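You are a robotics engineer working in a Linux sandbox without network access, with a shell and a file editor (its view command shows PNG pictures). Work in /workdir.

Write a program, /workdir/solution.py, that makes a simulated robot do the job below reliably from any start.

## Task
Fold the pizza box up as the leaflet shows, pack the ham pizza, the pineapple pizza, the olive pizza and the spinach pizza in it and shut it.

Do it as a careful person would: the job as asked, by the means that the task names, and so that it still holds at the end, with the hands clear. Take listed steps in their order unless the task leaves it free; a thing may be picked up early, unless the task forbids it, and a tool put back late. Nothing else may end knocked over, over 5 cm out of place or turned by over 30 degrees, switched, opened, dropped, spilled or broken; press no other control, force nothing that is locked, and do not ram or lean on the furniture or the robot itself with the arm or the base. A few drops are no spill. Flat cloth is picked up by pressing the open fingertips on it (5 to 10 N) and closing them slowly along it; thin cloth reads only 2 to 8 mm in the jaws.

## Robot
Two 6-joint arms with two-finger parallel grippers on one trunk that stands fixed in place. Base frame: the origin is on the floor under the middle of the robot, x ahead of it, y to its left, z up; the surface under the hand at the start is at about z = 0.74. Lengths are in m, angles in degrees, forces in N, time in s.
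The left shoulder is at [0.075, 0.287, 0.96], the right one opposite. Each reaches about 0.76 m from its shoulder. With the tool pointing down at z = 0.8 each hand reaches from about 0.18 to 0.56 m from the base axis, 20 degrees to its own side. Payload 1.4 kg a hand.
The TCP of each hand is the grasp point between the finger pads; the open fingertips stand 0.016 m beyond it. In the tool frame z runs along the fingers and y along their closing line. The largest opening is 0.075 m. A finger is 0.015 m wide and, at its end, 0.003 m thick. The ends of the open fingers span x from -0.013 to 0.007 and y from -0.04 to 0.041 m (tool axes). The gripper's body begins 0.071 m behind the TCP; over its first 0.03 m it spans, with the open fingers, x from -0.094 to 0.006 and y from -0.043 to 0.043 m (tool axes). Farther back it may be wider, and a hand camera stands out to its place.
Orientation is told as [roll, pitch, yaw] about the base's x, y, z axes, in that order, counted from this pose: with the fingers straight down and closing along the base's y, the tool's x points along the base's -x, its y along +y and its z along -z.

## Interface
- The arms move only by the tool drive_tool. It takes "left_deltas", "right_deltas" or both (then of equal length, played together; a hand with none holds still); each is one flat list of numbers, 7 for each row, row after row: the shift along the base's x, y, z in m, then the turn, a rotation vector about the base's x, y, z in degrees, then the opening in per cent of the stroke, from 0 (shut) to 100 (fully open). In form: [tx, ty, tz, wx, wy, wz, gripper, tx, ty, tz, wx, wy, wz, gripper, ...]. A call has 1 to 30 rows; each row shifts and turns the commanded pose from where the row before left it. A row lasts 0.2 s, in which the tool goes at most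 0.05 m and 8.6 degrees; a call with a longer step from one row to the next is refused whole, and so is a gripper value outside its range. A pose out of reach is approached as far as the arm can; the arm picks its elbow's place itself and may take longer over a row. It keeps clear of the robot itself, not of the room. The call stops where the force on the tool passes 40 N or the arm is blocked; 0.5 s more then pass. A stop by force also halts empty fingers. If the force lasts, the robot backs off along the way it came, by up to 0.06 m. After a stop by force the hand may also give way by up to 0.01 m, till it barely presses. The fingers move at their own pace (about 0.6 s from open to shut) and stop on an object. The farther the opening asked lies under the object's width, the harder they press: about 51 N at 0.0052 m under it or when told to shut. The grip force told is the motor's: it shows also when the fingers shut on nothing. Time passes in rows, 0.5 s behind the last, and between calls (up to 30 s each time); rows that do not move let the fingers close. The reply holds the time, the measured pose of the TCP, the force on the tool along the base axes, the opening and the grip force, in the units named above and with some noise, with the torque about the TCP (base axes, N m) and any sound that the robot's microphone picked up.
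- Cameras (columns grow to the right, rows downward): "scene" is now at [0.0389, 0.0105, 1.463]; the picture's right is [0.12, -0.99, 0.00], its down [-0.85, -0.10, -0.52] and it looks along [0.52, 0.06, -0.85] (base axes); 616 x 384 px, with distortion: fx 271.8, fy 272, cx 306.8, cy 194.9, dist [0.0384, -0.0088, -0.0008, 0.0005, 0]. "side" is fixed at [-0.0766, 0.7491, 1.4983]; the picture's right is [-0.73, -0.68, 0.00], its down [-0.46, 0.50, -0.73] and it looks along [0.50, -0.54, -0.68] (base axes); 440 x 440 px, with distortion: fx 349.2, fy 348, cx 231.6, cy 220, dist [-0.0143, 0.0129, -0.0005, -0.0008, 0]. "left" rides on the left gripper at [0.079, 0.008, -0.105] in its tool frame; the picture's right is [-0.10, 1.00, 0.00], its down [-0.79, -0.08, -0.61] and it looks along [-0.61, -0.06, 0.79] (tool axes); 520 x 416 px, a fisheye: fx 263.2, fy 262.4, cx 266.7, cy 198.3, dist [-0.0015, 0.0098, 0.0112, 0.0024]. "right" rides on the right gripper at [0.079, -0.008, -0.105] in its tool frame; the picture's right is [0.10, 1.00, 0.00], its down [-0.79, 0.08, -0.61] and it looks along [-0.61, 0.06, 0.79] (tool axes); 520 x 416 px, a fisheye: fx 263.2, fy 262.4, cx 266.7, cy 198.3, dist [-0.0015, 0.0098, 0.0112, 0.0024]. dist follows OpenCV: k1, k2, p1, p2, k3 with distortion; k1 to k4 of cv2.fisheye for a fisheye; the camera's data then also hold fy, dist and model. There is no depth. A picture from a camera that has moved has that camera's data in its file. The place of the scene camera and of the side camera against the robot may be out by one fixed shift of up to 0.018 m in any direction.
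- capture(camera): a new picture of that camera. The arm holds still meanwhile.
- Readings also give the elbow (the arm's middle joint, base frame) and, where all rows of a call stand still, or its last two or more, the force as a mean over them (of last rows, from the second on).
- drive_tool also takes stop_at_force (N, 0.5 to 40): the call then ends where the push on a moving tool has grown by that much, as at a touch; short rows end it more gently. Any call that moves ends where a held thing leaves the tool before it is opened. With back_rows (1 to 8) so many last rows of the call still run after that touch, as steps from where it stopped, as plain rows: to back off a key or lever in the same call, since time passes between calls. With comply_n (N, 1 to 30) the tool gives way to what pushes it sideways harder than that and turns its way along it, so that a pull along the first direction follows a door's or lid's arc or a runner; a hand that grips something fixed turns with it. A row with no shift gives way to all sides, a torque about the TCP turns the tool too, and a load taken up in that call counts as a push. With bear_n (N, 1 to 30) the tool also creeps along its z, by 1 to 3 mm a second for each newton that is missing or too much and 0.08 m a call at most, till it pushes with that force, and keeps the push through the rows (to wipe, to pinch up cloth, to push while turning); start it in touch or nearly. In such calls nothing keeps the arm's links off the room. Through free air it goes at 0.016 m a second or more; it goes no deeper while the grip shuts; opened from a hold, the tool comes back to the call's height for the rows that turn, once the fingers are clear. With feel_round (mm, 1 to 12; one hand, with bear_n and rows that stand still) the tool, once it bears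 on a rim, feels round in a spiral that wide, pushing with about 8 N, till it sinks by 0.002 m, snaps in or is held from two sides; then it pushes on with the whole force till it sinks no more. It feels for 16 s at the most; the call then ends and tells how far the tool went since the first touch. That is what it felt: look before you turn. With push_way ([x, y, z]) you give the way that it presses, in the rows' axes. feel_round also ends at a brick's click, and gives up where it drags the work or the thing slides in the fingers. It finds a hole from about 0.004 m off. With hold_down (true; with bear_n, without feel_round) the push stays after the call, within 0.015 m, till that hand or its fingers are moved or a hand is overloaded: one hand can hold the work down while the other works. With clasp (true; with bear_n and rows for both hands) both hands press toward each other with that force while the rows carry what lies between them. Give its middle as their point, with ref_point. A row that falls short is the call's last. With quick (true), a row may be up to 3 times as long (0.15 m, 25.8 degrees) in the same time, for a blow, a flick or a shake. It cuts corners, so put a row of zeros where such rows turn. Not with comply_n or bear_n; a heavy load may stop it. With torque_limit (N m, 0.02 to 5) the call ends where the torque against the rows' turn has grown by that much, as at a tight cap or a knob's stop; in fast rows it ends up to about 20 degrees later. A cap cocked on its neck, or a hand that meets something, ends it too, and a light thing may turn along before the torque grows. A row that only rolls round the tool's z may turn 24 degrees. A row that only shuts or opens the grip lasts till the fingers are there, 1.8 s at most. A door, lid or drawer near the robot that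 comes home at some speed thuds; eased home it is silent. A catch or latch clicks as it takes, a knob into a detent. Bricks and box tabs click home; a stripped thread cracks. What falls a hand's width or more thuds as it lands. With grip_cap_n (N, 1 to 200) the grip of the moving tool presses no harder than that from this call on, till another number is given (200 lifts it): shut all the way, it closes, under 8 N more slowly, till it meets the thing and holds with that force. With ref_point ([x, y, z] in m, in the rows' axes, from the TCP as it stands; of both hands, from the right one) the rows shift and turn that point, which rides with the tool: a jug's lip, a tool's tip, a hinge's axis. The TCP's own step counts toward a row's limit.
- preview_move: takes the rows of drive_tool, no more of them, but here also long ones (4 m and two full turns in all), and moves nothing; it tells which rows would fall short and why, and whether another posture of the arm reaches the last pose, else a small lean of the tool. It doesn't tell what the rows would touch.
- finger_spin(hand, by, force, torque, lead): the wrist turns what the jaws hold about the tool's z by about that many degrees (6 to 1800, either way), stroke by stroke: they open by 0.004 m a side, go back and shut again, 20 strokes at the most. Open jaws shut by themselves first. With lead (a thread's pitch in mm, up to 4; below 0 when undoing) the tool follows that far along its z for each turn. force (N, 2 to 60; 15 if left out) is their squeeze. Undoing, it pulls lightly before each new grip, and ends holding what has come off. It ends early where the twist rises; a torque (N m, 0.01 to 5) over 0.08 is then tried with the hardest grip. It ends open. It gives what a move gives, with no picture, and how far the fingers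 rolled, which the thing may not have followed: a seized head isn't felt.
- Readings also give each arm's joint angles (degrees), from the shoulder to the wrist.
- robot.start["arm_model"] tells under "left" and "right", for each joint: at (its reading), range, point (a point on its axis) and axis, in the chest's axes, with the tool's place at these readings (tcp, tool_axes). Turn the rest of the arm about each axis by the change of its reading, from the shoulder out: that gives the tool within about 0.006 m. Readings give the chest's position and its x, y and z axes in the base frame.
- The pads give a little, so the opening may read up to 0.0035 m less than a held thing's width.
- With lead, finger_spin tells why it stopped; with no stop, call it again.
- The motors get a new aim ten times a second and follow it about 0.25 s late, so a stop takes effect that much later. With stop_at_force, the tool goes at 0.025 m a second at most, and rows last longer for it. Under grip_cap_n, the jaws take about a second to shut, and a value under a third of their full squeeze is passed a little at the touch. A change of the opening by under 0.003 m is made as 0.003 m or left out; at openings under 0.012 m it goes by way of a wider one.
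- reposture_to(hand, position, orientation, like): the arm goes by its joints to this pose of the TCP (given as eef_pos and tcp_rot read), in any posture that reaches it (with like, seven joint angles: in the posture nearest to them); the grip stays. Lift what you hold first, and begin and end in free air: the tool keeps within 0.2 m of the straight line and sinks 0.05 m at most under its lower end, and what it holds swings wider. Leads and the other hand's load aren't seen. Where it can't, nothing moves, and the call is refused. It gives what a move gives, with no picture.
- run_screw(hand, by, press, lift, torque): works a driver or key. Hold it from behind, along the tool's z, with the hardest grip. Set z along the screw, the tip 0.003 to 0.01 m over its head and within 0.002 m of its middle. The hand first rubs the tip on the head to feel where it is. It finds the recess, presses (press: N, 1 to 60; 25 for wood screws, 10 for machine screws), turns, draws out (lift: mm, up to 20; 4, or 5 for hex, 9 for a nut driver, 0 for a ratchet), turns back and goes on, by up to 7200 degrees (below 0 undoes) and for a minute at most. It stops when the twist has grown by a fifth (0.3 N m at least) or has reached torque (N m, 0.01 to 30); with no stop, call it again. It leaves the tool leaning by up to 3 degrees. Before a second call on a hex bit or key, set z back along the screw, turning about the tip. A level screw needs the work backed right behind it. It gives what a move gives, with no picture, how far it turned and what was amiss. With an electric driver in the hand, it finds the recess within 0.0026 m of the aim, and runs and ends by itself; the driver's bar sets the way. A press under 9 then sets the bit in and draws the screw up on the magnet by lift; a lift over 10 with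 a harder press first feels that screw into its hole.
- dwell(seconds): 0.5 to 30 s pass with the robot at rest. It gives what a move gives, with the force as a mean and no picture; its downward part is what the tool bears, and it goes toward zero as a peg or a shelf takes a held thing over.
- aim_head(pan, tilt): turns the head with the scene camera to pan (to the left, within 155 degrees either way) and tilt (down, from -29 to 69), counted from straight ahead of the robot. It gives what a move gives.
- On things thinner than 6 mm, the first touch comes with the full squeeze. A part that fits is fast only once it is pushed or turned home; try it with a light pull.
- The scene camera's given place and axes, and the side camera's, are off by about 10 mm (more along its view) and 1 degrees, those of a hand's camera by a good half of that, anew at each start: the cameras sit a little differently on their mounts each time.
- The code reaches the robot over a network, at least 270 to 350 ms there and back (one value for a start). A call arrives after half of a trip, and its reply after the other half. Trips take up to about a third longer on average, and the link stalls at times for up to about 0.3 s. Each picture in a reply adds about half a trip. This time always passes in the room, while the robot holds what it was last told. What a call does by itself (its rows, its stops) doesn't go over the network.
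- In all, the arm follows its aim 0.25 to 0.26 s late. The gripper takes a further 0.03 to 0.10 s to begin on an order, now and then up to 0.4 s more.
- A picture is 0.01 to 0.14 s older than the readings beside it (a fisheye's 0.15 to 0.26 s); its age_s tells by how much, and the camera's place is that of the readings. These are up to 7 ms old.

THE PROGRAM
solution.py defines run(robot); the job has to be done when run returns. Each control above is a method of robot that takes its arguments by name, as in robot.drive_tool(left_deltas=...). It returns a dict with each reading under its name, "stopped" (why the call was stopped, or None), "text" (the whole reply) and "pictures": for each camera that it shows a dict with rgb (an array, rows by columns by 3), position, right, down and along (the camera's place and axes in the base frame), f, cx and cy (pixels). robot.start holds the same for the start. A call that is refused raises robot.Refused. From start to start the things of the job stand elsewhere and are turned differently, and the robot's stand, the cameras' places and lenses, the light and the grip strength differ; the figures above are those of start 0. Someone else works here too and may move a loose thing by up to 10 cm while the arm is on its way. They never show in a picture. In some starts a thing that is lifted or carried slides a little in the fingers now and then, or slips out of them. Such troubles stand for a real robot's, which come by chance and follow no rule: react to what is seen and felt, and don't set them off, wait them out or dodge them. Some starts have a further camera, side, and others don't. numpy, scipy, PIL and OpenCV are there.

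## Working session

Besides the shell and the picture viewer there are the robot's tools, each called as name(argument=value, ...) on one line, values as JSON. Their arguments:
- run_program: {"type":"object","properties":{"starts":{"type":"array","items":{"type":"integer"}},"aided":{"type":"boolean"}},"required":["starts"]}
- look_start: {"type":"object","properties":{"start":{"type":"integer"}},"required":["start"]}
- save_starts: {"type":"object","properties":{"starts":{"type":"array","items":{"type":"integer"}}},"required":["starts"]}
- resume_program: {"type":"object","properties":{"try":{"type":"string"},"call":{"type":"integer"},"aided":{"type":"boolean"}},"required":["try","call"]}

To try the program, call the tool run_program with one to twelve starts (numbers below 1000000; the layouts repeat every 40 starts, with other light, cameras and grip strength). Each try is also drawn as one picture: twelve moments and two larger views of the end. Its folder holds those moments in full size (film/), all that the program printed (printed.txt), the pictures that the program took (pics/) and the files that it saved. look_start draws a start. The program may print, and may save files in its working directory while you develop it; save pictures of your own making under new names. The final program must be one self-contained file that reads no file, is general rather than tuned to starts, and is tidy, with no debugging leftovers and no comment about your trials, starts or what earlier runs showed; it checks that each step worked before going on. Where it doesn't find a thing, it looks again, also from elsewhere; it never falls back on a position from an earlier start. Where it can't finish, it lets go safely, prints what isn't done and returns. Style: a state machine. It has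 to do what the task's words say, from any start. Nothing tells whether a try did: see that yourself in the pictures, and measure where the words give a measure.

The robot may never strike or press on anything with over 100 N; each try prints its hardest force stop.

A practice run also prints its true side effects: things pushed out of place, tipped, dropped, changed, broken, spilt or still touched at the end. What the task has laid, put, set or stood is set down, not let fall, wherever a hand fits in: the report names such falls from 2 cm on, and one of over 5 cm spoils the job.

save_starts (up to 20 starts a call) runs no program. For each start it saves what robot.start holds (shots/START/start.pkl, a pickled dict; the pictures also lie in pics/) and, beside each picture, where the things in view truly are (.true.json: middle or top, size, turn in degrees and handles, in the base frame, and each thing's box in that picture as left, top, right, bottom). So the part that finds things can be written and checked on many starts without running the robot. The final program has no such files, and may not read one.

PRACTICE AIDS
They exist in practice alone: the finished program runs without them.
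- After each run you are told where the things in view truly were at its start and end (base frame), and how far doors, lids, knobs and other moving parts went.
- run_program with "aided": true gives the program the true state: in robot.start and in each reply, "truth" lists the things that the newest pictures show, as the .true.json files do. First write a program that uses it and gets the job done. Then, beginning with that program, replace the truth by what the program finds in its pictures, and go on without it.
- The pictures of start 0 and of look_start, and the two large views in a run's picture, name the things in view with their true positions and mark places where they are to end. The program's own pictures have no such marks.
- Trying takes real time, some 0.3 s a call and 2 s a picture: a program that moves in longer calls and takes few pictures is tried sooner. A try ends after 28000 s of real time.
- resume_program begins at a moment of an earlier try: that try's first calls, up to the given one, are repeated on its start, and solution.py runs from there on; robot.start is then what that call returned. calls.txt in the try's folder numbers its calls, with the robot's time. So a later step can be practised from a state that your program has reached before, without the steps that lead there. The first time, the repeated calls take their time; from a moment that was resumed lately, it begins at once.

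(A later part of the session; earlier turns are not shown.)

```bash
cd /workdir; cat fin/g_worker.py; cat fin/e_motion.py
```

```text
# ---------------------------------------------------------------- acting, looking and planning

ENOUGH, PLENTY, BRINK = 8.0, 20.0, 178.0
PLACINGS = np.array(list(product(range(200, 461, 20), range(0, 321, 20), range(-30, 41, 10))), float)
CAMERA_VIEWS = {
    'left': [((40, 30, 150), ACROSS @ pitch(8)), ((20, 0, 115), yaw(-45)), ((0, 0, 115), lean((0, -1), 30)), ((90, 0, 120), pitch(-10)),
             ((0, -20, 120), yaw(75) @ pitch(-5)), ((0, 0, 115), lean((0, 1), 30)), ((90, 0, 115), pitch(-25) @ ACROSS),
             ((-20, 0, 120), ACROSS @ pitch(-12)), ((0, -50, 130), pitch(-10))],
    'right': [((0, -70, 150), yaw(90) @ pitch(-5)), ((0, -50, 115), yaw(55) @ pitch(-15)), ((10, -50, 115), lean((0, -1), 25) @ pitch(-5)),
              ((-30, -60, 120), lean((0, -1), 25) @ yaw(125)), ((40, -80, 130), yaw(35) @ pitch(-24)), ((30, -30, 120), yaw(80) @ pitch(-25))]}


class Setback(Exception):
    """A step has failed; the hands are to be freed before it is tried again."""


def table_frames(placings):
    return np.c_[placings[:, :2], np.full(len(placings), TABLE)], Rotation.from_rotvec(np.outer(placings[:, 2], UP), degrees=True).as_matrix()


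class Worker:
    """The robot with what it knows of the table."""

    def __init__(self, robot):
        self.robot, self.belief = robot, Belief()
        self.arms = {name: Arm(name, robot.start, self.belief) for name in HANDS}
        self.left, self.right = self.arms.values()
        self.things, self.rigid, self.clicks = {}, {}, 0

    def other(self, arm):
        return self.right if arm is self.left else self.left

    def send(self, arm, rows, cap):
        """One call of drive_tool; gives what stopped it, and how far it fell short."""
        reply = self.robot.drive_tool(**{arm.name + '_deltas': rows.ravel().tolist()}, grip_cap_n=float(cap))
        for each in self.arms.values():
            each.read(reply)
        self.clicks += sum(line.count('click') for line in reply['text'].splitlines() if line.startswith('heard'))
        return reply['stopped'], [1000 * float(short) for short in re.findall(r'short by ([\d.]+) m', reply['text'])]

    def drive(self, arm, aims, cap):
        """A stop slackens both arms, falling short only one; the move goes on if no harm was done."""
        rows, owners = arm.rows(aims)
        for first in range(0, len(rows), 30):
            stop, short = self.send(arm, rows[first:first + 30], cap)
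            for each in self.arms.values() if stop else [arm] * bool(short):
                each.sent = each.measured
            if stop and ('held thing' not in stop or cap == PIZZA_GRIP):
                raise Setback(stop)
            if max(short, default=0) > 8:
                raise Setback(f'the {arm.name} hand falls short')
            if stop:
                self.hold_on(self.other(arm))
                row = min(first + int(re.search(r'row (\d+)', stop)[1]), len(rows))
                return self.drive(arm, aims[owners[row - 1]:], cap)
            if short and len(rows) > first + 30:
                return self.drive(arm, aims[owners[first + 30]:], cap)

    def do(self, arm, poses, frame=None):
        """Go straight from pose to pose."""
        frame = frame or self.belief.frame()
        for cap, group in groupby(poses, lambda pose: pose.cap):
            self.drive(arm, [aim for pose in group for aim in arm.toward(pose.within(frame))], cap)

    def bear(self, arm, pose):
        """A move against the work; where it is stopped, it is made again with less force."""
        for share in (1, 0.8, 0.6):
            try:
                return self.do(arm, [pose.but(push=share * pose.push)])
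            except Setback:
                arm.want, arm.trim = arm.want.but(push=np.zeros(3)), np.zeros(6)
                self.hold_on(self.other(arm))
        raise Setback(f'the {arm.name} hand meets something hard')

    def hold_on(self, arm):
        if arm.want.push.any():
            self.drive(arm, [arm.last_aim], arm.want.cap)

    def lag(self, arm):
        """How far a hand is from where it should be, in the box frame."""
        return (arm.place() - arm.want.place) @ self.belief.frame()[1]

    def travel(self, arm, pose, frame=None):
        """Go through the air to a pose."""
        helper = self.other(arm)
        body = block(helper.chain.forward(helper.joints)[:2], (-94, -45, -215), (104, 45, -60))
        solids = [*self.things.values(), body, block(ON_TABLE, (-999, -999, -999), (999, 999, 0)), *self.box_solids() * bool(self.things)]
        self.drive(arm, arm.route(pose.within(frame or self.belief.frame()), solids), pose.cap)

    def perform(self, arm, poses, frame=None):
        """Travel to the first pose, take out the arm's lag at the second, and go on through the others."""
        self.travel(arm, poses[0], frame)
        self.do(arm, [poses[1].but(hold=max(poses[1].hold, 0.4))], frame)
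        arm.correct()
        self.do(arm, poses[2:], frame)

    def let_go(self, arm):
        """Stop pushing and draw the hand back along its fingers."""
        self.do(arm, [arm.want.free(0), arm.want.free(95 * arm.want.turn[:, 2])], IN_ROOM)

    def park(self, arm):
        rest = Pose(vec(240, 460 * arm.side, 240), gap=OPEN)
        if np.linalg.norm(arm.place() - rest.within(ON_TABLE).place) > 50:
            self.travel(arm, rest.but(hold=0.2), ON_TABLE)
            arm.realign()

    def picture(self, arm=None, view=None, frame=None):
        """A picture from a hand at rest or from the head, with its camera put where it is believed to be."""
        name = arm.name if arm else 'scene'
        if view:
            self.travel(arm, view.but(hold=0.2), frame)
        if arm:
            self.drive(arm, [arm.last_aim], arm.want.cap)
        picture = Picture(name, self.robot.capture(camera=name)['pictures'][name], arm)
        self.belief.place(picture)
        if arm:
            picture.shade_fingers(picture.project(picture.tips))
        return picture

    def study(self, pictures, sought=None, moved=4, sure=0.7):
        """Fit the box to pictures, trying some angles for the sought panels; tells whether the pictures bear a fit out."""
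        fits = []
        self.belief.loosen(FOLDS, [1.5 if abs(self.belief[panel]) > 8 and panel not in self.rigid else 0.3 for panel in NAMES[1:]])
        for doubt in (moved, 22):
            wider = deepcopy(self.belief)
            wider.loosen(BOX, (doubt, doubt, doubt / 3))
            fits.append(wider.interpret(pictures, sought or {}))
            if fits[0].sureness() > (0.9 if moved else 0.7):
                break
        fit = max(fits, key=Fit.merit)
        if fit.sureness() < sure:
            return None
        self.belief.state, self.belief.spread = fit.state, fit.spread
        return fit

    def look(self, arm, views, panel=None, angles=ANY_ANGLE, moved=4):
        """Find the box anew and measure a panel's angle, from other places if the first don't show it."""
        for shift, angles in ((0, angles), (vec(20, -15 * arm.side, 35), ANY_ANGLE)):
            pictures = [self.picture(arm, view.moved(shift)) for view in views]
            if self.study(pictures, panel and {panel: angles}, moved):
                for picture in pictures:
                    self.belief.place(picture)
                return pictures
        raise Setback(f'the {panel or "box"} is not where it should be')

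    def calibrate(self, arm):
        """Learn the arm's offsets and its camera's mount from views of the box."""
        views = [Pose(vec(*place), turn, OPEN) for place, turn in CAMERA_VIEWS[arm.name]]
        rooms = [min(self.room({arm.name: [view]})[0], 25) for view in views]
        pictures = [self.picture(arm, views[k]) for k in sorted(np.argsort(np.negative(rooms), kind='stable')[:len(views) * 2 // 3])]
        self.belief.sight_fingertips(pictures)
        if sum(self.study([picture], moved=0) is None for picture in pictures) > 1:
            raise Setback(f'the {arm.name} camera does not show the box')

    def box_solids(self, panels=NAMES):
        turns, shifts, _, _ = BLANK.pose(np.zeros(3), np.eye(3), self.belief.state[FOLDS])
        shapes = [BLANK.outlines[k] @ turns[k].T + shifts[k] for k in map(NAMES.index, panels)]
        return [block(self.belief.frame(), corners.min(0) - 99 * UP, corners.max(0)) for corners in shapes]

    def room(self, needs, placings=None, solids=()):
        """The room that the arms have for their poses, with the box where it is or at other placings."""
        frames = table_frames(self.belief.state[None, BOX] if placings is None else placings)
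        rooms = [self.arms[hand].room_for(poses, frames, [*self.things.values(), *solids]) for hand, poses in needs.items()]
        return np.min([*rooms, frames[0][:, 0] - BRINK], 0)

    def box_room(self, placings):
        turns, shifts, _, _ = BLANK.pose(np.zeros(3), np.eye(3), self.belief.state[FOLDS])
        points = turned(turns[BLANK.panel], BLANK.points[:, 3]) + shifts[BLANK.panel]
        origins, axes = table_frames(placings)
        return clearance(origins[:, None] + points @ np.swapaxes(axes, 1, 2), self.things.values())

    def best_placing(self, ways, later):
        """Where to take the box for the most room now and at the next steps: the room, the placing and the grip for it."""
        here = self.belief.state[BOX]
        free = np.min([self.box_room(here + share * (PLACINGS - here)) + slack for share, slack in ((0.25, 14), (0.5, 10), (0.75, 5), (1, 0))], 0)
        chosen = free >= min(np.percentile(free, 98), 0)
        placings, free = PLACINGS[chosen], free[chosen]
        grips, lid = handles(self.belief), self.box_solids(('lid', 'left wing', 'flap')) * bool(self.belief['back wall'] > 10)
        holds = [np.minimum(self.room({'left': [grip]}, placings), self.room({'left': [grip]}, solids=lid)) + 6 for grip in grips]
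        now, *then = (np.max([self.room(way.needs(), placings) for way in step], 0) for step in (ways, *later))
        room = np.min([now, free + 6, np.max(holds, 0)], 0)
        scores = np.minimum(room, PLENTY) + 2 * np.minimum(room - ENOUGH, 0) - np.abs(placings - here) @ (0.01, 0.01, 0.06)
        k = np.argmax(scores + sum(0.6 * np.clip(each, 0, 14) for each in then))
        return room[k], placings[k], grips[np.argmax(np.minimum(holds, 35)[:, k])]

    def arrange(self, ways, later=()):
        """The way to do a step that leaves the arms room; the box is moved first where none does."""
        room = max(self.room(way.needs())[0] for way in ways)
        if room < ENOUGH and self.belief['left side'] > 60:
            better, placing, grip = self.best_placing(ways, later)
            if better > room + 4:
                self.carry(placing, grip)
        return max(ways, key=lambda way: min(self.room(way.needs())[0], PLENTY))

    def carry(self, placing, grip):
        """Slide the box to another place."""
        view = grip.free(vec(0, -30, 85), gap=OPEN)
        self.park(self.right)
        self.look(self.left, [view])
        self.perform(self.left, [grip.free(55 * UP, gap=40), grip.free(0, gap=40), grip])
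        self.do(self.left, [grip.but(hold=0.4), grip.free(0, gap=26), grip.free(65 * UP, gap=26)], table_frame(*placing))
        self.belief.reset(BOX, placing, 0)
        self.look(self.left, [view], moved=10)


# ---------------------------------------------------------------- poses and the room for them

FULL_GRIP, PIZZA_GRIP, PIZZA_OPENING = 200, 4.5, 41.5
MOST_TWIST, MOST_SLUMP = 21.0, 8.0  # an arm whose tool or shoulder stays much farther off its command counts as blocked
TIP, PADS, PALM_EDGE = (-1, 16), (-1, 12), (-90, -71)
IN_ROOM, ON_TABLE = (np.zeros(3), np.eye(3)), table_frame(0, 0, 0)

# Slices through the hand and its camera: z, least and greatest x, half width, share of the opening added to it.
SLICES = [(16, -6, 5, 3, 0.5), (-2, -20, 6, 8, 0.5), (-20, -36, 6, 16, 0.5), (-38, -50, 6, 22, 0.5), (-55, -66, 6, 27, 0.5),
          (-72, -94, 6, 27, 0.5), (-72, -94, 6, 43, 0), (-101, -94, 6, 45, 0), (-135, -76, -12, 30, 0),
          (-175, -76, -12, 30, 0), (-215, -76, -12, 30, 0), (-96, 68, 104, 20, 0), (-125, 60, 104, 20, 0)]
HAND = np.array([(x, side * half, z) for z, *ends, half, _ in SLICES for x in ends for side in (-1, 1)], float)
JAWS = np.array([(0, side * share, 0) for *_, share in SLICES for _ in range(2) for side in (-1, 1)])


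@dataclass
class Pose:
    """Where a spot of the hand is to be, how the tool is turned from straight down, and what it does there."""
    place: np.ndarray
    turn: np.ndarray = field(default_factory=lambda: np.eye(3))
    gap: float = 0.0
    finger: float = 0.0  # the spot lies on the finger at -1 or 1, or between them
    push: np.ndarray = field(default_factory=lambda: np.zeros(3))
    spot: tuple = TIP
    speed: float = 150.0
    grip: float = None  # the opening that the jaws are told, where the gap is what they should meet
    cap: float = FULL_GRIP
    hold: float = 0.0  # seconds

    @property
    def tool(self):
        return self.turn @ DOWN

    @property
    def point(self):
        return vec(self.spot[0], self.finger * self.gap / 2, self.spot[1])

    @property
    def opening(self):
        return self.gap if self.grip is None else self.grip

    def but(self, **changes):
        return replace(self, **changes)

    def moved(self, shift, **changes):
        return self.but(place=self.place + shift, **changes)

    def free(self, shift, **changes):
        """The same pose, shifted, with nothing pressed or held."""
        return self.moved(shift, **{'push': np.zeros(3), 'speed': 150.0, 'grip': None, 'cap': FULL_GRIP, 'hold': 0.0, **changes})

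    def within(self, frame):
        origin, axes = frame
        return self.but(place=origin + axes @ self.place, turn=axes @ self.turn, push=axes @ self.push)


def block(frame, low, high):
    """A solid, as the normals and offsets of its faces."""
    origin, axes = frame
    normals = np.r_[axes.T, -axes.T]
    return normals, np.r_[high, np.negative(low)] + normals @ origin


def disc(foot):
    """A pizza as a solid."""
    normals = np.array([(cos(bearing), sin(bearing), 0) for bearing in range(0, 360, 30)] + [UP])
    return normals, normals @ foot + np.where(normals[:, 2], PIZZA_TOP, PIZZA_RADIUS)


def clearance(points, solids):
    """How far the nearest of some points is from the nearest solid."""
    return np.min([(points @ normals.T - offsets).max(-1).min(-1) for normals, offsets in solids], 0)


STAND = [block(ON_TABLE, (-999, -999, -999), (165, 999, 108)), *(block(ON_TABLE, (-999, y - 90, 0), (155, y + 90, 310)) for y in (-287, 287))]


class Arm:
    """Turns wanted poses into rows, allowing for the joints' offsets, friction and give."""

    def __init__(self, name, start, belief):
        self.name, self.belief, self.side = name, belief, 1 if name == 'left' else -1
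        self.chain = Chain(start['arm_model'][name], np.array(start['chest position']))
        self.limits = self.chain.limits + [(1, 1, 21, 1, 1, 1), (-1,) * 6]
        self.read(start)
        self.sent = self.measured
        self.relax()

    def read(self, reply):
        tool = Rotation.from_euler('xyz', reply[self.name + '_tcp_rot'], degrees=True).as_matrix() @ DOWN
        self.measured = 1000 * np.array(reply[self.name + '_eef_pos']), tool
        self.read_joints = self.chain.inverse(*self.measured, np.array(reply[self.name + '_joint angles'])[JOINTS])[0]
        self.width, self.squeeze = 1000 * reply[self.name + '_width'], reply[self.name + '_grasp_force']
        self.moment = 1000 * np.array(reply[self.name + '_moment'])

    def relax(self):
        """Take the pose that the arm is in as the wanted one."""
        self.wanted, (self.lead, self.trim, self.given) = self.read_joints, np.zeros((3, 6))
        place, tool, _ = self.chain.forward(self.joints, Pose(UP).point)
        self.want, self.last_aim = Pose(place, tool @ DOWN, self.width), (*self.sent, self.width)

    @property
    def offset(self):
        return self.belief.state[OFFSET[self.name]]

    @property
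    def joints(self):
        return self.read_joints + self.offset

    def place(self, **changes):
        """Where the wanted pose's spot is."""
        return self.chain.forward(self.joints, self.want.but(gap=self.width, **changes).point)[0]

    def solve(self, places, tools, points, guess=None):
        """The joint readings for poses, within the joints' ranges, and by how much they miss."""
        joints, miss = self.chain.inverse(places, tools, guess if guess is None else guess + self.offset, points, self.limits + self.offset)
        return joints - self.offset, miss

    def give(self, readings, points, pushes):
        """How much farther the joints have to be sent to exert a force, and what share of the most that is."""
        rates = self.chain.forward(readings + self.offset, points)[2]
        give = turned(np.swapaxes(rates[..., :3, :], -1, -2), pushes) / STIFFNESS
        strain = np.maximum(np.linalg.norm(turned(rates[..., 3:, :], give), axis=-1) / MOST_TWIST, np.abs(give[..., 1]) / MOST_SLUMP)
        return give / np.maximum(strain, 1)[..., None], strain

    def room(self, readings, gaps, solids, give=0):
        """The least of the hand's distances from the solids and the stand, and of the joints' from their stops."""
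        hand = HAND + np.asarray(gaps)[..., None, None] * JAWS
        (place, tool, _), (aim, aim_tool, _) = self.chain.forward(readings + self.offset), self.chain.forward(readings + give)
        stops = np.min([bound for joints in (readings, readings + give) for bound in (joints - self.limits[0], self.limits[1] - joints)], (0, -1))
        return np.min([clearance(place[..., None, :] + hand @ np.swapaxes(tool, -1, -2), solids),
                       clearance(aim[..., None, :] + hand @ np.swapaxes(aim_tool, -1, -2), STAND),
                       3 * stops, 140 - np.linalg.norm(aim - self.chain.forward(readings)[0], axis=-1)], 0)

    def room_for(self, poses, frames, solids):
        """The room that the tightest of some poses leaves, in each of many frames."""
        origins, axes = (part[:, None] for part in frames)
        places, tools, points, pushes, gaps = (np.array([getattr(pose, name) for pose in poses]) for name in ('place', 'tool', 'point', 'push', 'gap'))
        readings, miss = self.solve(origins + turned(axes, places), axes @ tools, points)
        give, strain = self.give(readings, points, turned(axes, pushes))
        return (np.minimum(self.room(readings, gaps, solids, give), 44 - 32 * strain) - miss).min(1)

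    def aim(self, readings, gap, give=0):
        """Each joint is led by its friction the way that it moves or, at rest, the way that it presses."""
        readings = readings + self.trim
        self.lead = np.clip(self.lead + (readings - self.wanted) / 0.15 + give - self.given, -1, 1)
        self.wanted, self.given = readings, give
        self.last_aim = *self.chain.forward(np.clip(readings + SAG + FRICTION * self.lead + give, *self.limits))[:2], gap
        return self.last_aim

    def toward(self, goal):
        """Aims, one for each row, that take the wanted pose straight to a goal; a grip comes first, in a row that waits for it."""
        old, self.want = self.want, goal
        aims = [] if goal.grip in (None, old.grip) else [(*self.last_aim[:2], goal.grip)]
        if old.cap < FULL_GRIP <= goal.cap:
            old = old.but(gap=self.width)
        twist = turn_of(goal.turn @ old.turn.T)
        count = 1 + int(max(np.linalg.norm(goal.place - old.place) / (0.2 * goal.speed), np.linalg.norm(twist) / (4 if goal.push.any() else 7),
                            np.linalg.norm(goal.push - old.push) / 5, abs(goal.gap - old.gap) / 20))
        for share in np.arange(1, count + 1) / count:
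            place, point, push, gap = ((1 - share) * getattr(old, name) + share * getattr(goal, name) for name in ('place', 'point', 'push', 'gap'))
            readings = self.solve(place, rotation(share * twist) @ old.tool, point, self.wanted)[0]
            aims.append(self.aim(readings, goal.but(gap=gap).opening, self.give(readings, point, push)[0]))
        return aims + aims[-1:] * round(goal.hold / 0.2)

    def route(self, goal, solids):
        """Aims that take the hand over or round the solids to a goal, by the joints."""
        home, best = vec(300, 170 * self.side), None
        heights, pulls = np.array([(height, pull) for height in (0, 110, 150, 200, 250) for pull in (0, 0.6)]).T
        stations = [np.tile(self.wanted, (len(heights), 1))]
        for pose, share in ((self.want, 0), (self.want, 1), (goal, 1), (goal, 0)):
            places = np.c_[pose.place[:2] + share * pulls[:, None] * (home - pose.place[:2]), np.maximum(pose.place[2], TABLE + heights)]
            stations.append(self.solve(places, np.tile(pose.tool, (len(places), 1, 1)), pose.point)[0])
        stations.append(np.tile(self.solve(goal.place, goal.tool, goal.point)[0], (len(heights), 1)))
        for way in np.swapaxes(stations, 0, 1):
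            places, _, _ = self.chain.forward(way)
            times = np.maximum(np.linalg.norm(np.diff(places, axis=0), axis=1) / (0.28 * goal.speed), np.abs(np.diff(way, axis=0)).max(1) / 7)
            path = np.concatenate([np.linspace(a, b, int(time + 1.9))[1:] for a, b, time in zip(way, way[1:], times)] + [way[-1:]])
            cost = len(path) + np.sum(np.maximum(30 - self.room(path, np.full(len(path), goal.gap), solids), 0) ** 2) / 40
            if best is None or cost < best[0]:
                best = cost, path
        self.want, self.trim = goal, np.zeros(6)
        aims = [self.aim(readings, goal.opening) for readings in best[1]]
        return aims + aims[-1:] * round(goal.hold / 0.2)

    def correct(self, limit=1.5):
        """Send the joints on by what they lag behind, up to some degrees in all."""
        wanted = self.solve(self.want.place, self.want.tool, self.want.point, self.wanted)[0]
        self.trim = np.clip(self.trim + wanted - self.read_joints, -limit, limit)

    def realign(self):
        """In free air the arm follows its commands, so a wide gap means that count of them has been lost."""
        expected = self.chain.forward(self.read_joints + SAG + FRICTION * self.lead)[:2]
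        if np.linalg.norm(expected[0] - self.sent[0]) > 14:
            self.sent = expected

    def rows(self, aims):
        """Rows for drive_tool, and the aim that each of them serves."""
        rows, owners = [], []
        for k, (place, tool, gap) in enumerate(aims):
            shift, twist = place - self.sent[0], turn_of(tool @ self.sent[1].T)
            count = 1 + int(max(np.linalg.norm(shift) / 49, np.linalg.norm(twist) / 8.5))
            rows += [[*shift / count / 1000, *twist / count, np.clip(100 * gap / OPEN, 0, 100)]] * count
            owners += [k] * count
            self.sent = place, tool
        return np.array(rows), owners
```

```bash
cd /workdir; cat fin/f_moves.py; grep -n "pizza" -i tmp/fin07*/f_moves.py | head; cat build.sh; cat src/dev3.py
```

```text
# ---------------------------------------------------------------- the moves, in the box frame

LEFT, RIGHT, FRONT, BACK = 1, -1, -1, 1
WALL, FLAT, STEEP = 48.0, 9.0, 20.0
SIDE_NAMES, END_NAMES = {LEFT: 'left', RIGHT: 'right'}, {FRONT: 'front', BACK: 'back'}
ACROSS = yaw(-90)


def press(place, turn, force):
    """Shut fingers come along their axis and hold the floor down."""
    down = Pose(vec(*place, CARD), turn, speed=40)
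    return [down.free(90 * turn[:, 2]), down.free(10 * turn[:, 2], hold=0.2), down, down.but(push=-force * UP, hold=0.2)]


@dataclass
class Flap:
    """A panel that one hand folds: one finger holds the card down inside the crease, the other rolls the panel over."""
    panel: str
    hinge: np.ndarray
    out: np.ndarray
    width: float
    turn: np.ndarray
    goal: float
    slack: float = 4.0  # by so much the goal is lowered each time that the panel has been bent far over
    deepest: float = 31.0
    roll: float = 48.0
    force: float = 21.0

    def pose(self, inset, roll, gap, load=1.0, z=CARD, share=0.0, **more):
        turn, inner = lean(self.out, roll) @ self.turn, -np.sign(self.turn[:, 1] @ self.out)
        place = self.hinge - inset * self.out + z * UP - inner * share * gap * turn[:, 1]
        return Pose(place, turn, gap, inner * (1 - 2 * share), -load * self.force * (UP + 0.15 * self.out), **more)

    def views(self):
        """From one side alone, the panel's edge looks the same at two angles."""
        return [Pose(self.hinge + offset * self.out + 95 * UP, self.turn, OPEN) for offset in (-62, 18)]

    def inset(self, angle):
        return min(23, 65 - self.width) if angle < FLAT else min(self.deepest, 69 - self.width * cos(angle))

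    def approach(self, angle):
        inset = self.inset(angle) - 5
        above = self.pose(inset, 2, OPEN, 0, 22 + self.width * sin(angle), hold=0.2)
        return [above.free(40 * UP), above, self.pose(inset, 2, OPEN, 0, 8, speed=80)]

    def levelled(self, roll):
        return self.pose(self.inset(0), roll, min(self.inset(0) + self.width + 9, OPEN), share=0.3, hold=0.2)

    def pinch(self, roll):
        """The edge of the flat panel is pinched against the grip of the pressing finger."""
        return self.pose(self.inset(0), roll, self.inset(0) + self.width, share=0.3, grip=self.width + 2, cap=0.62 * self.force)

    def lift(self, inset, gap, misses):
        """Too hard a pinch makes the inner finger slip, too light a one loses the edge."""
        return [self.pose(inset, -32, gap - 3, 0.95, grip=self.width + 2, cap=11 + 1.5 * (misses % 4))]

    def landing(self, angle):
        inset, roll = self.inset(angle), np.interp(angle, (10, 25), (-1, -2.5))
        return [self.pose(inset, roll, OPEN, 0, 0, speed=60), self.pose(inset, roll, OPEN, 0.95, hold=0.2)]

    def span(self, angle):
        return self.inset(angle) + self.width * cos(angle)

    def stroke(self, angle):
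        """The outer finger takes the slanting panel along."""
        inset, pinch = self.inset(angle), {'grip': 0, 'cap': 8.5}
        return [*self.landing(angle), self.pose(inset, -5, self.span(angle), 0.95, **pinch), self.pose(inset, -43, 46, 0.9, hold=0.8, **pinch)]

    def is_over(self, angle, gap):
        """Whether the jaws have closed over the panel, instead of sticking on its edge."""
        return angle > STEEP and gap < 0.73 * self.inset(angle) + 0.45 * self.width

    def overbend(self, angle):
        """The panel goes far over, and is held there for the card to yield."""
        return [self.pose(self.inset(angle), -self.roll, 20, 0.8, grip=0, cap=0.9 * self.force, hold=11)]

    def leave(self, inset, roll, gap):
        """The push ends where the inner finger has come to stand, or it would drag the box."""
        return [self.pose(inset, 0.8 * roll, max(gap + 6, 48), 0.5), self.pose(inset, 0.45 * roll, 70, 0), self.pose(inset + 3, -3, OPEN, 0, 14),
                self.pose(max(inset, 20), 0, OPEN, 0, 90)]

    def needs(self):
        return {'left': [*self.views(), self.levelled(3), self.stroke(20)[-1], self.overbend(60)[0]]}


class InnerWall(Flap):
    """Till the right one of its two creases has yielded, the inner finger holds the narrow wall top down."""

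    def inset(self, angle):
        return 10 if FLAT <= angle < 28 else super().inset(angle)

    def needs(self):
        return {'left': [*super().needs()['left'], self.approach(FLAT)[-1], self.landing(FLAT)[-1]]}


class LidFlap(Flap):
    """The flap is not bent for long: it has to keep the spring that holds the lid shut."""

    def is_over(self, angle, gap):
        return gap > 12 and super().is_over(angle, gap)

    def overbend(self, angle):
        return [pose.but(hold=2) for pose in super().overbend(angle)]


class Hook(Flap):
    """The front wall, with the inner wall standing on it, may not go past the upright."""

    def stroke(self, angle):
        inset = self.inset(angle)
        pinch = {'grip': 0.7 * inset + 47, 'cap': 0.5 * self.force}
        return [*self.landing(angle), self.pose(inset, -5, 68, 0.95, **pinch), self.pose(inset, -45, pinch['grip'], 0.9, hold=3, **pinch)]

    def is_over(self, angle, gap):
        return False

    def needs(self):
        return {'left': [*self.views(), self.levelled(3), self.stroke(20)[-1]]}


def side_walls(side):
    return [Flap(f'{SIDE_NAMES[side]} side', vec(u, 94 * side, 0), vec(0, side, 0), WALL, pitch(slant), 82, roll=51)
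            for u, slant in ((-10, 0), (-10, -12), (20, 0), (20, -17), (5, -22), (35, -28))]


def wings(side):
    return [Flap(f'{SIDE_NAMES[side]} wing', vec(u, 90.5 * side, 0), vec(0, side, 0), 39.5, pitch(slant), 110, 11, deepest=38)
            for u, slant in ((235, 0), (250, -12), (225, 0), (260, -20))]


def inner_walls():
    return [InnerWall('inner wall', vec(-144.5, 18, 0), vec(-1, 0, 0), 46.5, ACROSS @ pitch(slant), 82, 14, deepest=28) for slant in (0, -12)]


def hooks():
    return [Hook('front wall', vec(-89, 12, 0), vec(-1, 0, 0), 57, ACROSS @ pitch(-20), 32)]


def lid_flaps():
    return [LidFlap('flap', vec(305, 0, 0), vec(1, 0, 0), 40.5, ACROSS @ pitch(slant), 70, roll=43, force=20) for slant in (-15, 0, -25)]


@dataclass
class Ear:
    """An ear is swept in by the shut fingers, then pinched toward its side wall, while the other hand holds the floor."""
    side: int
    end: int

    def __post_init__(self):
        self.hand, self.helper = HANDS[::self.side]
        self.panel = f'{self.hand} {END_NAMES[self.end]} ear'
        self.goal = 82 if self.end == FRONT else 88

    def ways(self, angle):
        """Along the ear, and the way that it turns."""
        return vec(self.end * cos(angle), -self.side * sin(angle), 0), vec(-self.end * sin(angle), -self.side * cos(angle), 0)

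    def holder(self):
        return press((18 * (self.end == BACK), -35 * self.side), lean((0, -self.side), 25), 14)

    def views(self):
        u, tilt, slant = {(LEFT, BACK): (140, 12, 0), (RIGHT, BACK): (95, 16, -15)}.get((self.side, self.end), (-50, 12, 0))
        return [Pose(vec(u - back, v * self.side, 105), lean((0, self.side), tilt) @ pitch(slant), OPEN) for back, v in ((0, 30), (45, 80))]

    def swept(self, angle, load=1.0, **more):
        tilt, slant, twist = (25, -5, 0) if self.end == BACK else (10, -22, 97) if self.side == LEFT else (25, -5, 160)
        along, ahead = self.ways(angle)
        place = vec(86 * self.end, 94 * self.side, np.interp(angle, (35, 80), (10, 16))) + 38 * along - 6 * ahead
        push = load * np.interp(angle, (-10, 20, 150), (0, 1, 3.5)) * ahead
        return Pose(place, lean((0, self.side), tilt) @ pitch(slant) @ yaw(twist), push=push, speed=80, **more)

    def sweep(self):
        moves = [*map(self.swept, (-35, 0, 25, 50, 65, 80)), self.swept(95, hold=1.6), self.swept(75, 0.5), self.swept(55, 0), self.swept(30, 0)]
        return [moves[0].free(70 * UP), *moves, moves[-1].free(60 * UP)]

    def pinched(self, angle, load=1.0, **more):
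        """The inner finger's nearest corner lies on the ear, and the outer finger backs the side wall."""
        tilt, slant = {(LEFT, BACK): (3, -10), (LEFT, FRONT): (3, 0), (RIGHT, BACK): (12, -25), (RIGHT, FRONT): (12, -10)}[self.side, self.end]
        turn, z = lean((0, self.side), tilt) @ pitch(slant), np.interp(angle, (50, 100), (30, 34))
        corners = []
        for x, flare in ((5, 0), (-5, -0.84)):
            for face in (0, -self.side):
                corner, edge = turn @ DOWN @ vec(x, 3 * face, 0), turn @ DOWN @ vec(flare, 0.305 * face, -1)
                corners += [corner, corner + edge * (WALL - z - corner[2]) / edge[2]]
        along, ahead = self.ways(angle)
        depths = np.array(corners) @ ahead
        contact = np.average(corners, 0, np.exp(depths / 1.5))
        place = vec(86 * self.end, np.interp(angle, (90, 140), (95, 98.5)) * self.side, z) + (41 - contact @ along) * along - (CARD / 2 + depths.max()) * ahead
        gap = (95.5 + np.interp(angle, (115, 140), (13, 5)) - self.side * place[1]) / cos(tilt)
        push = vec(-self.end * load * np.interp(angle, (60, 100, 150), (0, 2.5, 1.5)), 0, 0)
        return Pose(place, turn, gap, -self.side, push, speed=60, **more)

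    def pinch(self, extra=0):
        deepest = self.pinched((143 if self.end == FRONT else 157) + extra, hold=10)
        clear = deepest.free(vec(0, self.side * (deepest.gap + 4 - OPEN), 0), gap=OPEN, speed=60, hold=0.2)
        return [self.pinched(28).free(45 * UP), *map(self.pinched, (28, 60, 85, 110, 130)), deepest, clear, clear.free(55 * UP)]

    def needs(self):
        return {self.hand: [*self.views(), *map(self.swept, (-35, 50, 95)), *self.pinch()[1::5]], self.helper: self.holder()[::3]}


class FrontWall:
    """The creased front wall is raised against the ears, and the inner wall is rolled over them."""
    ASIDE, RIDGE = 48, -85.5

    @staticmethod
    def turn(tilt, slant=-15):
        return lean((-1, 0), tilt) @ ACROSS @ pitch(slant)

    def holder(self):
        return press((-5, -28), lean((0, -1), 30), 23)

    def raised(self, angle, rest):
        """The near finger bears the wall: at first its top corner, then its face."""
        tilt, overlap = np.interp(angle, (25, 60), (40, 45)), np.interp(angle, (25, 84), (22, 27))
        corner = vec(-88 - 56 * cos(angle) - 1.5 * sin(angle), self.ASIDE, 1.5 + 55 * sin(angle))
        along = vec(sin(tilt), 0, -cos(tilt)) if tilt < 90 - angle else vec(cos(angle), 0, -sin(angle))
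        push = np.interp(angle, (rest, rest + 0.5 * (84 - rest), 84), (0, 5, 9)) * vec(sin(angle), 0, 0.6 * cos(angle))
        return Pose(corner + overlap * along, self.turn(tilt), OPEN, -1, push, speed=60, hold=0.2)

    def entry(self, rest):
        beside = self.raised(rest, rest).moved(vec(-16, 0, 0))
        return [beside.free(vec(-16, 0, 42)), beside]

    def roll(self):
        """The near finger keeps the front wall up, and the far one presses the inner wall over and down."""
        steps = [(45, 75, 29, 9, 0), (45, 50, 29, 8, 0), (40, 43, 29, 6.5, 2), (33, 37, 28, 5, 4), (24, 30, 27, 3.5, 5), (16, 25, 25, 3, 6), (8, 20, 22, 2, 7), (0, 16, 18, 1, 8)]
        return [Pose(vec(-92, self.ASIDE, z), self.turn(tilt), gap, -1, vec(ahead, 0, -down), speed=60, cap=30, hold=0.4) for tilt, gap, z, ahead, down in steps]

    def straddle(self, gap, force, slant=-15, **more):
        """The fingertips stand on either side of the double wall."""
        return Pose(vec(self.RIDGE, self.ASIDE, CARD), self.turn(0, slant), gap, push=-force * UP, speed=50, **more)

    def astride(self):
        """The jaws close on a double wall that stands up already."""
        wide = self.straddle(OPEN, 0)
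        return [wide.free(90 * UP), wide.free(15 * UP), self.roll()[-1]]

    def lock(self):
        """The palm's edge presses the ridge down, till the tabs stand on the floor."""
        palm = Pose(vec(self.RIDGE, -65, 54), self.turn(0, 23), 12, push=-18 * UP, spot=PALM_EDGE, speed=50)
        return [self.straddle(14, 9), self.straddle(14, 9, 15), palm, palm.but(push=-29 * UP, hold=0.6)]

    def needs(self):
        return {'left': [*self.entry(30), self.roll()[0], self.straddle(20, 20), self.lock()[-1]], 'right': self.holder()[::3]}


def on_lid(wall, lid, along, off, v=0.0):
    """A point along the lid and off its inner face, and the way that the lid turns."""
    ahead = vec(-sin(wall + lid), 0, cos(wall + lid))
    return vec(89 + WALL * cos(wall) + along * cos(wall + lid), v, CARD / 2 + WALL * sin(wall) + along * sin(wall + lid)) + off * ahead, ahead


class BackWall:
    """The back wall is raised with the lid, which is held by its left wing."""

    def holder(self):
        return press((-40, -45), lean((-1, 0), 8) @ yaw(90) @ pitch(-27), 13)

    def view(self):
        return Pose(vec(70, 10, 195), pitch(-15), OPEN)

    def held(self, angle, load=0.0, off=18, **more):
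        place, ahead = on_lid(min(angle, 90), max(angle - 90, 0), 108, off, 88)
        return Pose(place, pitch(np.interp(angle, (0, 100), (-12, -72))), CARD, push=load * ahead, speed=100, grip=0, cap=12, **more)

    def bend(self):
        return [self.held(0, off=85).free(0, gap=40), self.held(0).free(0, gap=40, hold=0.2), self.held(0, hold=0.8),
                *(self.held(angle, 1.2) for angle in (15, 30, 45, 60, 75, 90)), self.held(100, 1.2, hold=10),
                self.held(85), self.held(70), self.held(55, hold=0.2), self.held(55).free(0, gap=30), self.held(55, off=80).free(0, gap=30)]

    def needs(self):
        return {'left': [self.view(), self.held(0, off=70), *map(self.held, (0, 30, 60, 100))], 'right': self.holder()[::3]}


@dataclass
class Lid:
    """The far finger hooks the lid's end and draws it over; then the near finger tucks the flap in."""
    slant: float
    twist: float
    wall: float
    lid: float

    def hooked(self, wall, load=1.0):
        corner, ahead = on_lid(wall, self.lid, 168, -2)
        return Pose(corner - 18 * UP, FrontWall.turn(0, self.slant), OPEN, 1, load * ahead, speed=100)

    def pressed(self, angle, tilt=0, gap=OPEN, force=1.5, hold=0.0):
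        place, ahead = on_lid(90, angle - 90, np.interp(angle, (90, 130), (148, 120)), -3)
        return Pose(place, FrontWall.turn(tilt, self.slant), gap, 1, force * ahead, speed=80, hold=hold)

    def view(self):
        return Pose(vec(-70, 0, 205), pitch(-15), OPEN)

    def watch(self):
        """From the side, the other hand sees how the box slides and how far the lid has come."""
        return Pose(vec(-15, -90, 100) - 145 * yaw(self.twist)[:, 0], yaw(self.twist) @ pitch(-22), OPEN)

    def holder(self):
        """Shut fingers lie on the top of the side wall, ahead of where the wing goes in."""
        down = Pose(vec(-55, -80, 44), lean((0, -1), 45) @ yaw(self.twist - 60), speed=40)
        return [down.free(vec(0, -25, 70)), down.free(15 * UP, hold=0.2), down, down.but(push=-8 * UP, hold=0.2)]

    def draw(self):
        hook, drawn = self.hooked(self.wall), self.pressed(140, 5, hold=0.2)
        if self.wall + self.lid > 125:
            return [drawn.free(90 * UP), drawn.free(30 * UP), drawn]
        moves = [hook.free(vec(20, 0, 45), turn=FrontWall.turn(12, self.slant)), hook.free(vec(20, 0, 0)), hook]
        moves += [self.hooked(wall) for wall in (60, 75) if wall > self.wall + 5]
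        return moves + [self.pressed(angle) for angle in (100, 115, 130) if angle > max(self.wall, 75) + self.lid + 10] + [drawn]

    def lower(self):
        return [self.pressed(150, 10, hold=0.2)]

    def tuck(self):
        return [self.pressed(158, 19, 64), self.pressed(160, 19, 56, hold=0.4), self.pressed(168, 23, 54, hold=0.4), self.pressed(172, 18, 54, hold=0.4)]

    def seat(self):
        return [self.pressed(173, 14, 62), self.pressed(175, 5, hold=0.4), self.pressed(180, -6, force=3, hold=0.4), self.pressed(180, -6, force=6, hold=8)]

    def press(self):
        """Shut fingers press a lid home that stands a little ajar."""
        return [pose.moved(WALL * UP) for pose in press((-50, 0), FrontWall.turn(0, self.slant), 10)]

    def needs(self):
        return {'left': [self.view(), *self.draw(), *self.tuck()], 'right': [self.watch(), *self.holder()[::3]]}


@dataclass
class Slot:
    """A pizza's place in the box, and how the hand is turned to set it down there."""
    u: float
    v: float
    twist: float
    slant: float

    def pose(self):
        return holding_pizza(vec(self.u, self.v, CARD), self.twist, self.slant)

    def view(self):
        return self.pose().free(100 * UP, gap=OPEN)

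    def needs(self):
        return {'right': [self.pose().but(gap=62), self.view()]}


def holding_pizza(foot, twist, slant):
    return Pose(foot + 7 * UP, yaw(twist) @ pitch(slant), 2 * PIZZA_RADIUS - 8, spot=PADS, grip=PIZZA_OPENING, cap=PIZZA_GRIP)


def handles(belief):
    """Ways to take the box: by its left side wall or, while the lid lies flat, by its left wing."""
    grips = [(vec(u, 94, 28), slant) for u, slant in ((35, -5), (35, -20), (0, -20), (-35, -22), (45, 10))]
    if belief['left wing'] > 70 and belief['back wall'] < 10:
        grips += [(vec(u, 90.5, 22), slant) for u, slant in ((200, -5), (200, -22), (250, 0))]
    return [Pose(place, pitch(slant), CARD, grip=0, cap=25, speed=90) for place, slant in grips]
tmp/fin074/f_moves.py:284:    """A pizza's place in the box, and how the hand is turned to set it down there."""
tmp/fin074/f_moves.py:291:        return holding_pizza(vec(self.u, self.v, CARD), self.twist, self.slant)
tmp/fin074/f_moves.py:300:def holding_pizza(foot, twist, slant):
tmp/fin074/f_moves.py:301:    return Pose(foot + 7 * UP, yaw(twist) @ pitch(slant), 2 * PIZZA_RADIUS - 8, spot=PADS, grip=0, cap=PIZZA_GRIP)
tmp/fin076/f_moves.py:306:    """A pizza's place in the box, and how the hand is turned to set it down there."""
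tmp/fin076/f_moves.py:313:        return holding_pizza(vec(self.u, self.v, CARD), self.twist, self.slant)
tmp/fin076/f_moves.py:322:def holding_pizza(foot, twist, slant):
tmp/fin076/f_moves.py:323:    return Pose(foot + 7 * UP, yaw(twist) @ pitch(slant), 2 * PIZZA_RADIUS - 8, spot=PADS, grip=0, cap=PIZZA_GRIP)
tmp/fin077/f_moves.py:316:    """A pizza's place in the box, and how the hand is turned to set it down there."""
tmp/fin077/f_moves.py:323:        return holding_pizza(vec(self.u, self.v, CARD), self.twist, self.slant)
#!/bin/bash
# build.sh STOP_AFTER MAX_SETBACKS SPLIT   (no arguments: the final program)
cd /workdir; cat fin/[a-h]_*.py > solution.py
if [ -n "$1" ]; then cat src/dev3.py >> solution.py; echo "STOP_AFTER, MAX_SETBACKS, SPLIT = '$1', ${2:-2}, ${3:-5}" >> solution.py; [ -f exp3.py ] && cat exp3.py >> solution.py; fi
python3 -m py_compile solution.py && wc -l solution.py


# ================================================================ DEV ONLY
import pickle, glob, time, traceback
np.set_printoptions(precision=1, suppress=True, linewidth=200)
TN = {'left lid wing': 'left wing', 'right lid wing': 'right wing', 'lid flap': 'flap'}
AB = {n: {'lid': 'lid', 'flap': 'flap'}.get(n, ''.join(w[0] for w in n.split())) for n in NAMES}
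fi = lambda v: ' '.join('%d' % round(x) for x in v)

class Tap:
    def __init__(s, robot, job): s.r, s.job, s.n, s.start, s.Refused = robot, job, 0, robot.start, robot.Refused
    def __getattr__(s, name):
        def call(**k):
            s.n += 1; r = getattr(s.r, name)(**k); s.job.see(r); return r
        return call

class Dev(Job):
    def __init__(s, robot):
        s.joints = []; s.T, s.shown, s.f, s.cks, s.looks, s.clock = {}, None, open('dev.txt', 'w'), [], [], 0
        tap = Tap(robot, s); ck = None
        if 'arm_model' not in robot.start or robot.start['clock'] > 0:
            st = robot.start; key = np.r_[st['clock'] * 20, st['left_joint angles'], st['right_joint angles']]
            all_ = [c for f in sorted(glob.glob('/workdir/runs/*/ck.pkl')) for c in pickle.load(open(f, 'rb'))]
            ck = min(all_, key=lambda c: np.abs(c['key'] - key).sum()); print('resume', ck['state'], ck['n'], np.abs(ck['key'] - key).sum().round(1))
            tap.start = {**ck['start'], **{k: v for k, v in st.items() if k != 'arm_model'}}; tap.n = ck['n']
        super().__init__(tap)
        s.start = {k: v for k, v in tap.start.items() if k != 'pictures'}
        if ck:
            s.belief.state, s.belief.spread = ck['belief']; s.T = ck['T']; s.state = State[ck['state']]
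            s.__dict__.update(ck['job'])
            for h, a in s.arms.items():
                a.__dict__.update(ck['arms'][h]); a.want = Pose(**a.want)
        s.see(robot.start)
    def see(s, r):
        for t in r.get('truth', []) or []:
            n = t['name'].replace('pizza box ', ''); s.T[TN.get(n, n)] = t
        if 'left_eef_pos' in r: s.last = r; s.clock = r['clock']
    def truth(s):
        t = s.T.get('pizza box')
        if not t: return s.belief.state[:17].copy()
        return np.r_[1000 * np.array(t['centre'][:2]), (t['yaw'] + 270) % 360 - 180, [s.T[n]['now'] if n in s.T else 0 for n in NAMES[1:]]]
    def log(s, *a): s.f.write(' '.join(map(str, (s.robot.n, *a))) + '\n'); s.f.flush()
    def angtxt(s, v, old=None): return ' '.join('%s=%d' % (AB[n], round(a)) for k, (n, a) in enumerate(zip(NAMES[1:], v[3:])) if abs(a - (0 if old is None else old[3 + k])) > 1.6)
    def send(s, arm, rows, cap):
        n = s.clicks; stop, short = super().send(arm, rows, cap)
        s.extra = (stop[:90] if stop else '') + ' CLICK' * (s.clicks - n) + (' '.join(l[-110:] for l in s.last['text'].splitlines() if 'short by' in l))
        if s.extra: s.log('!!', s.extra)
        return stop, short
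    def stroke(s, flap, angle, misses):
        s.log('STROKE', flap.panel, round(angle), '%ds' % s.clock); return super().stroke(flap, angle, misses)
    def show(s, tag, arm):
        tr = s.truth(); o, A = table_frame(*tr[:3]); r = s.last; h = arm.name
        if s.shown is None: s.shown = np.zeros(17)
        ch = s.angtxt(tr, s.shown); box = fi(tr[:3]) if np.abs(tr[:3] - s.shown[:3]).max() > 1.5 else ''
        m = np.abs(tr - s.shown) > 1.6; m[:3] = bool(box); s.shown[m] = tr[m]
        s.log(tag, '%s[%s] e[%s] F[%s] w%.0f/%.0f |' % (h[0].upper(), fi((arm.place() - o) @ A), fi((arm.place() - arm.want.place) @ A), fi(-np.array(r[h + '_wrist_force']) @ A), arm.width, r[h + '_grasp_force']), box, ch)
    def do(s, arm, poses, frame=None):
        frame = frame or s.belief.frame()
        for _, g in groupby(poses, lambda p: p.cap):
            g = list(g); cut = [k + 1 for k, p in enumerate(g[:-1]) if p.hold >= SPLIT]
            for a, b in zip([0] + cut, cut + [len(g)]):
                super().do(arm, g[a:b], frame); s.show('do', arm)
    def travel(s, arm, pose, frame=None):
        super().travel(arm, pose, frame); s.show('go', arm)
    def picture(s, arm=None, view=None, frame=None):
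        p = super().picture(arm, view, frame); p.n = s.robot.n; p.truth = s.truth(); return p
    def study(s, pictures, sought=None, moved=4, sure=0.7):
        picture = pictures[-1]; panel = next(iter(sought or [None])); angles = sought[panel] if panel else ()
        s.looks.append(dict(pics=[dict(n=p.n, cam=p.name, joints=p.joints) for p in pictures], n=picture.n, belief=(s.belief.state.copy(), s.belief.spread.copy()), panel=panel, angles=list(angles), sought={k: list(v) for k, v in (sought or {}).items()}, rigid=s.rigid, moved=moved, truth=picture.truth))
        t = time.process_time(); fit = super().study(pictures, sought, moved, sure); t = time.process_time() - t
        e = s.belief.state[:17] - picture.truth
        s.log('SEE', picture.n, picture.name, panel or '', 'FAIL' if not fit else 'sh %.2f' % fit.share() + (' %.2f a=%s' % (fit.share(panel), '/'.join('%d' % s.belief[p] for p in sought)) if panel else ''), 'err', e[:3], ' '.join('%s%+d' % (AB[n], round(x)) for n, x in zip(NAMES[1:], e[3:]) if abs(x) > 3), '%.1fs' % t)
        return fit
    def level(s, flap, roll):
        r = super().level(flap, roll); s.log('LEVEL %.1f %.2f' % (r, 0.5 - s.left.moment @ s.belief.frame()[1] @ np.cross(UP, flap.out) / (flap.force * s.left.width))); return r
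    def drive(s, arm, aims, cap):
        super().drive(arm, aims, cap)
        s.joints.append(dict(n=s.robot.n, h=arm.name, wanted=arm.wanted.copy(), trim=arm.trim.copy(), lead=arm.lead.copy(), read=arm.read_joints.copy(), sent=arm.chain.inverse(*arm.sent, arm.wanted)[0], push=arm.want.push.copy(), z=arm.want.place[2] - TABLE, rows=len(aims)))
    def calibrate(s, arm):
        super().calibrate(arm); s.log('offset', arm.name, arm.offset, s.belief.state[MOUNT[arm.name]])
    def checkpoint(s):
        s.robot.dwell(seconds=0.5); r = s.last
        s.cks.append(dict(key=np.r_[r['clock'] * 20, r['left_joint angles'], r['right_joint angles']], n=s.robot.n, state=s.state.name, start=s.start, T=dict(s.T),
            belief=(s.belief.state.copy(), s.belief.spread.copy()), job={k: pickle.loads(pickle.dumps(getattr(s, k))) for k in KEEP},
            arms={h: {**{k: np.copy(getattr(a, k)) for k in ('wanted', 'lead', 'trim', 'given')}, 'sent': a.sent, 'last_aim': getattr(a, 'last_aim', None), 'want': dict(a.want.__dict__)} for h, a in s.arms.items()}))
        s.save(); s.log('CHECKPOINT', s.state.name)
    def save(s):
        pickle.dump(s.joints, open('joints.pkl', 'wb')); pickle.dump(s.cks, open('ck.pkl', 'wb')); pickle.dump((s.start, s.looks), open('looks.pkl', 'wb'))
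    def arrange(s, ways, later=()):
        s.checkpoint(); w = super().arrange(ways, later)
        s.log('ARRANGE', type(w).__name__, getattr(w, 'panel', ''), [w is x for x in ways].index(True), 'room %d' % s.room(w.needs())[0]); return w
    def carry(s, placing, grip):
        s.log('CARRY', placing, grip.place); super().carry(placing, grip)
    def step(s):
        old = s.state
        try: super().step()
        except Exception:
            tb = traceback.format_exc(); print('CRASH'); s.log('CRASH', tb); s.setbacks[s.state] += 1; s.free_hands()
        tr = s.truth()
        if old is not s.state:
            line = '%s %ds [%s] %s' % (old.name, s.clock, fi(tr[:3]), s.angtxt(tr, getattr(s, 'told', None))); s.told = tr; s.log('==', line)
        if s.setbacks[s.state] >= MAX_SETBACKS and SKIP and s.state.name != STOP_AFTER:
            s.log('SKIP', s.state.name); s.belief.reset(np.arange(17), tr, [6, 6, 2] + [2] * 14); s.state = list(State)[list(State).index(s.state) + 1]
        if old.name == STOP_AFTER and old is not s.state or s.setbacks[s.state] >= MAX_SETBACKS or s.clock > CLOCK_CAP:
            s.checkpoint(); raise SystemExit
    def free_hands(s):
        s.log('SETBACK', s.angtxt(s.truth())); super().free_hands()

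def run(robot):
    job = Dev(robot); globals()['print'] = lambda *a, **k: job.log('PRINT', *a)
    try:
        job.run()
    except SystemExit:
        pass
    finally:
        job.save()
SKIP, CLOCK_CAP = False, 2700
KEEP = ('things', 'board', 'packed', 'folded', 'rigid', 'clicks')
```

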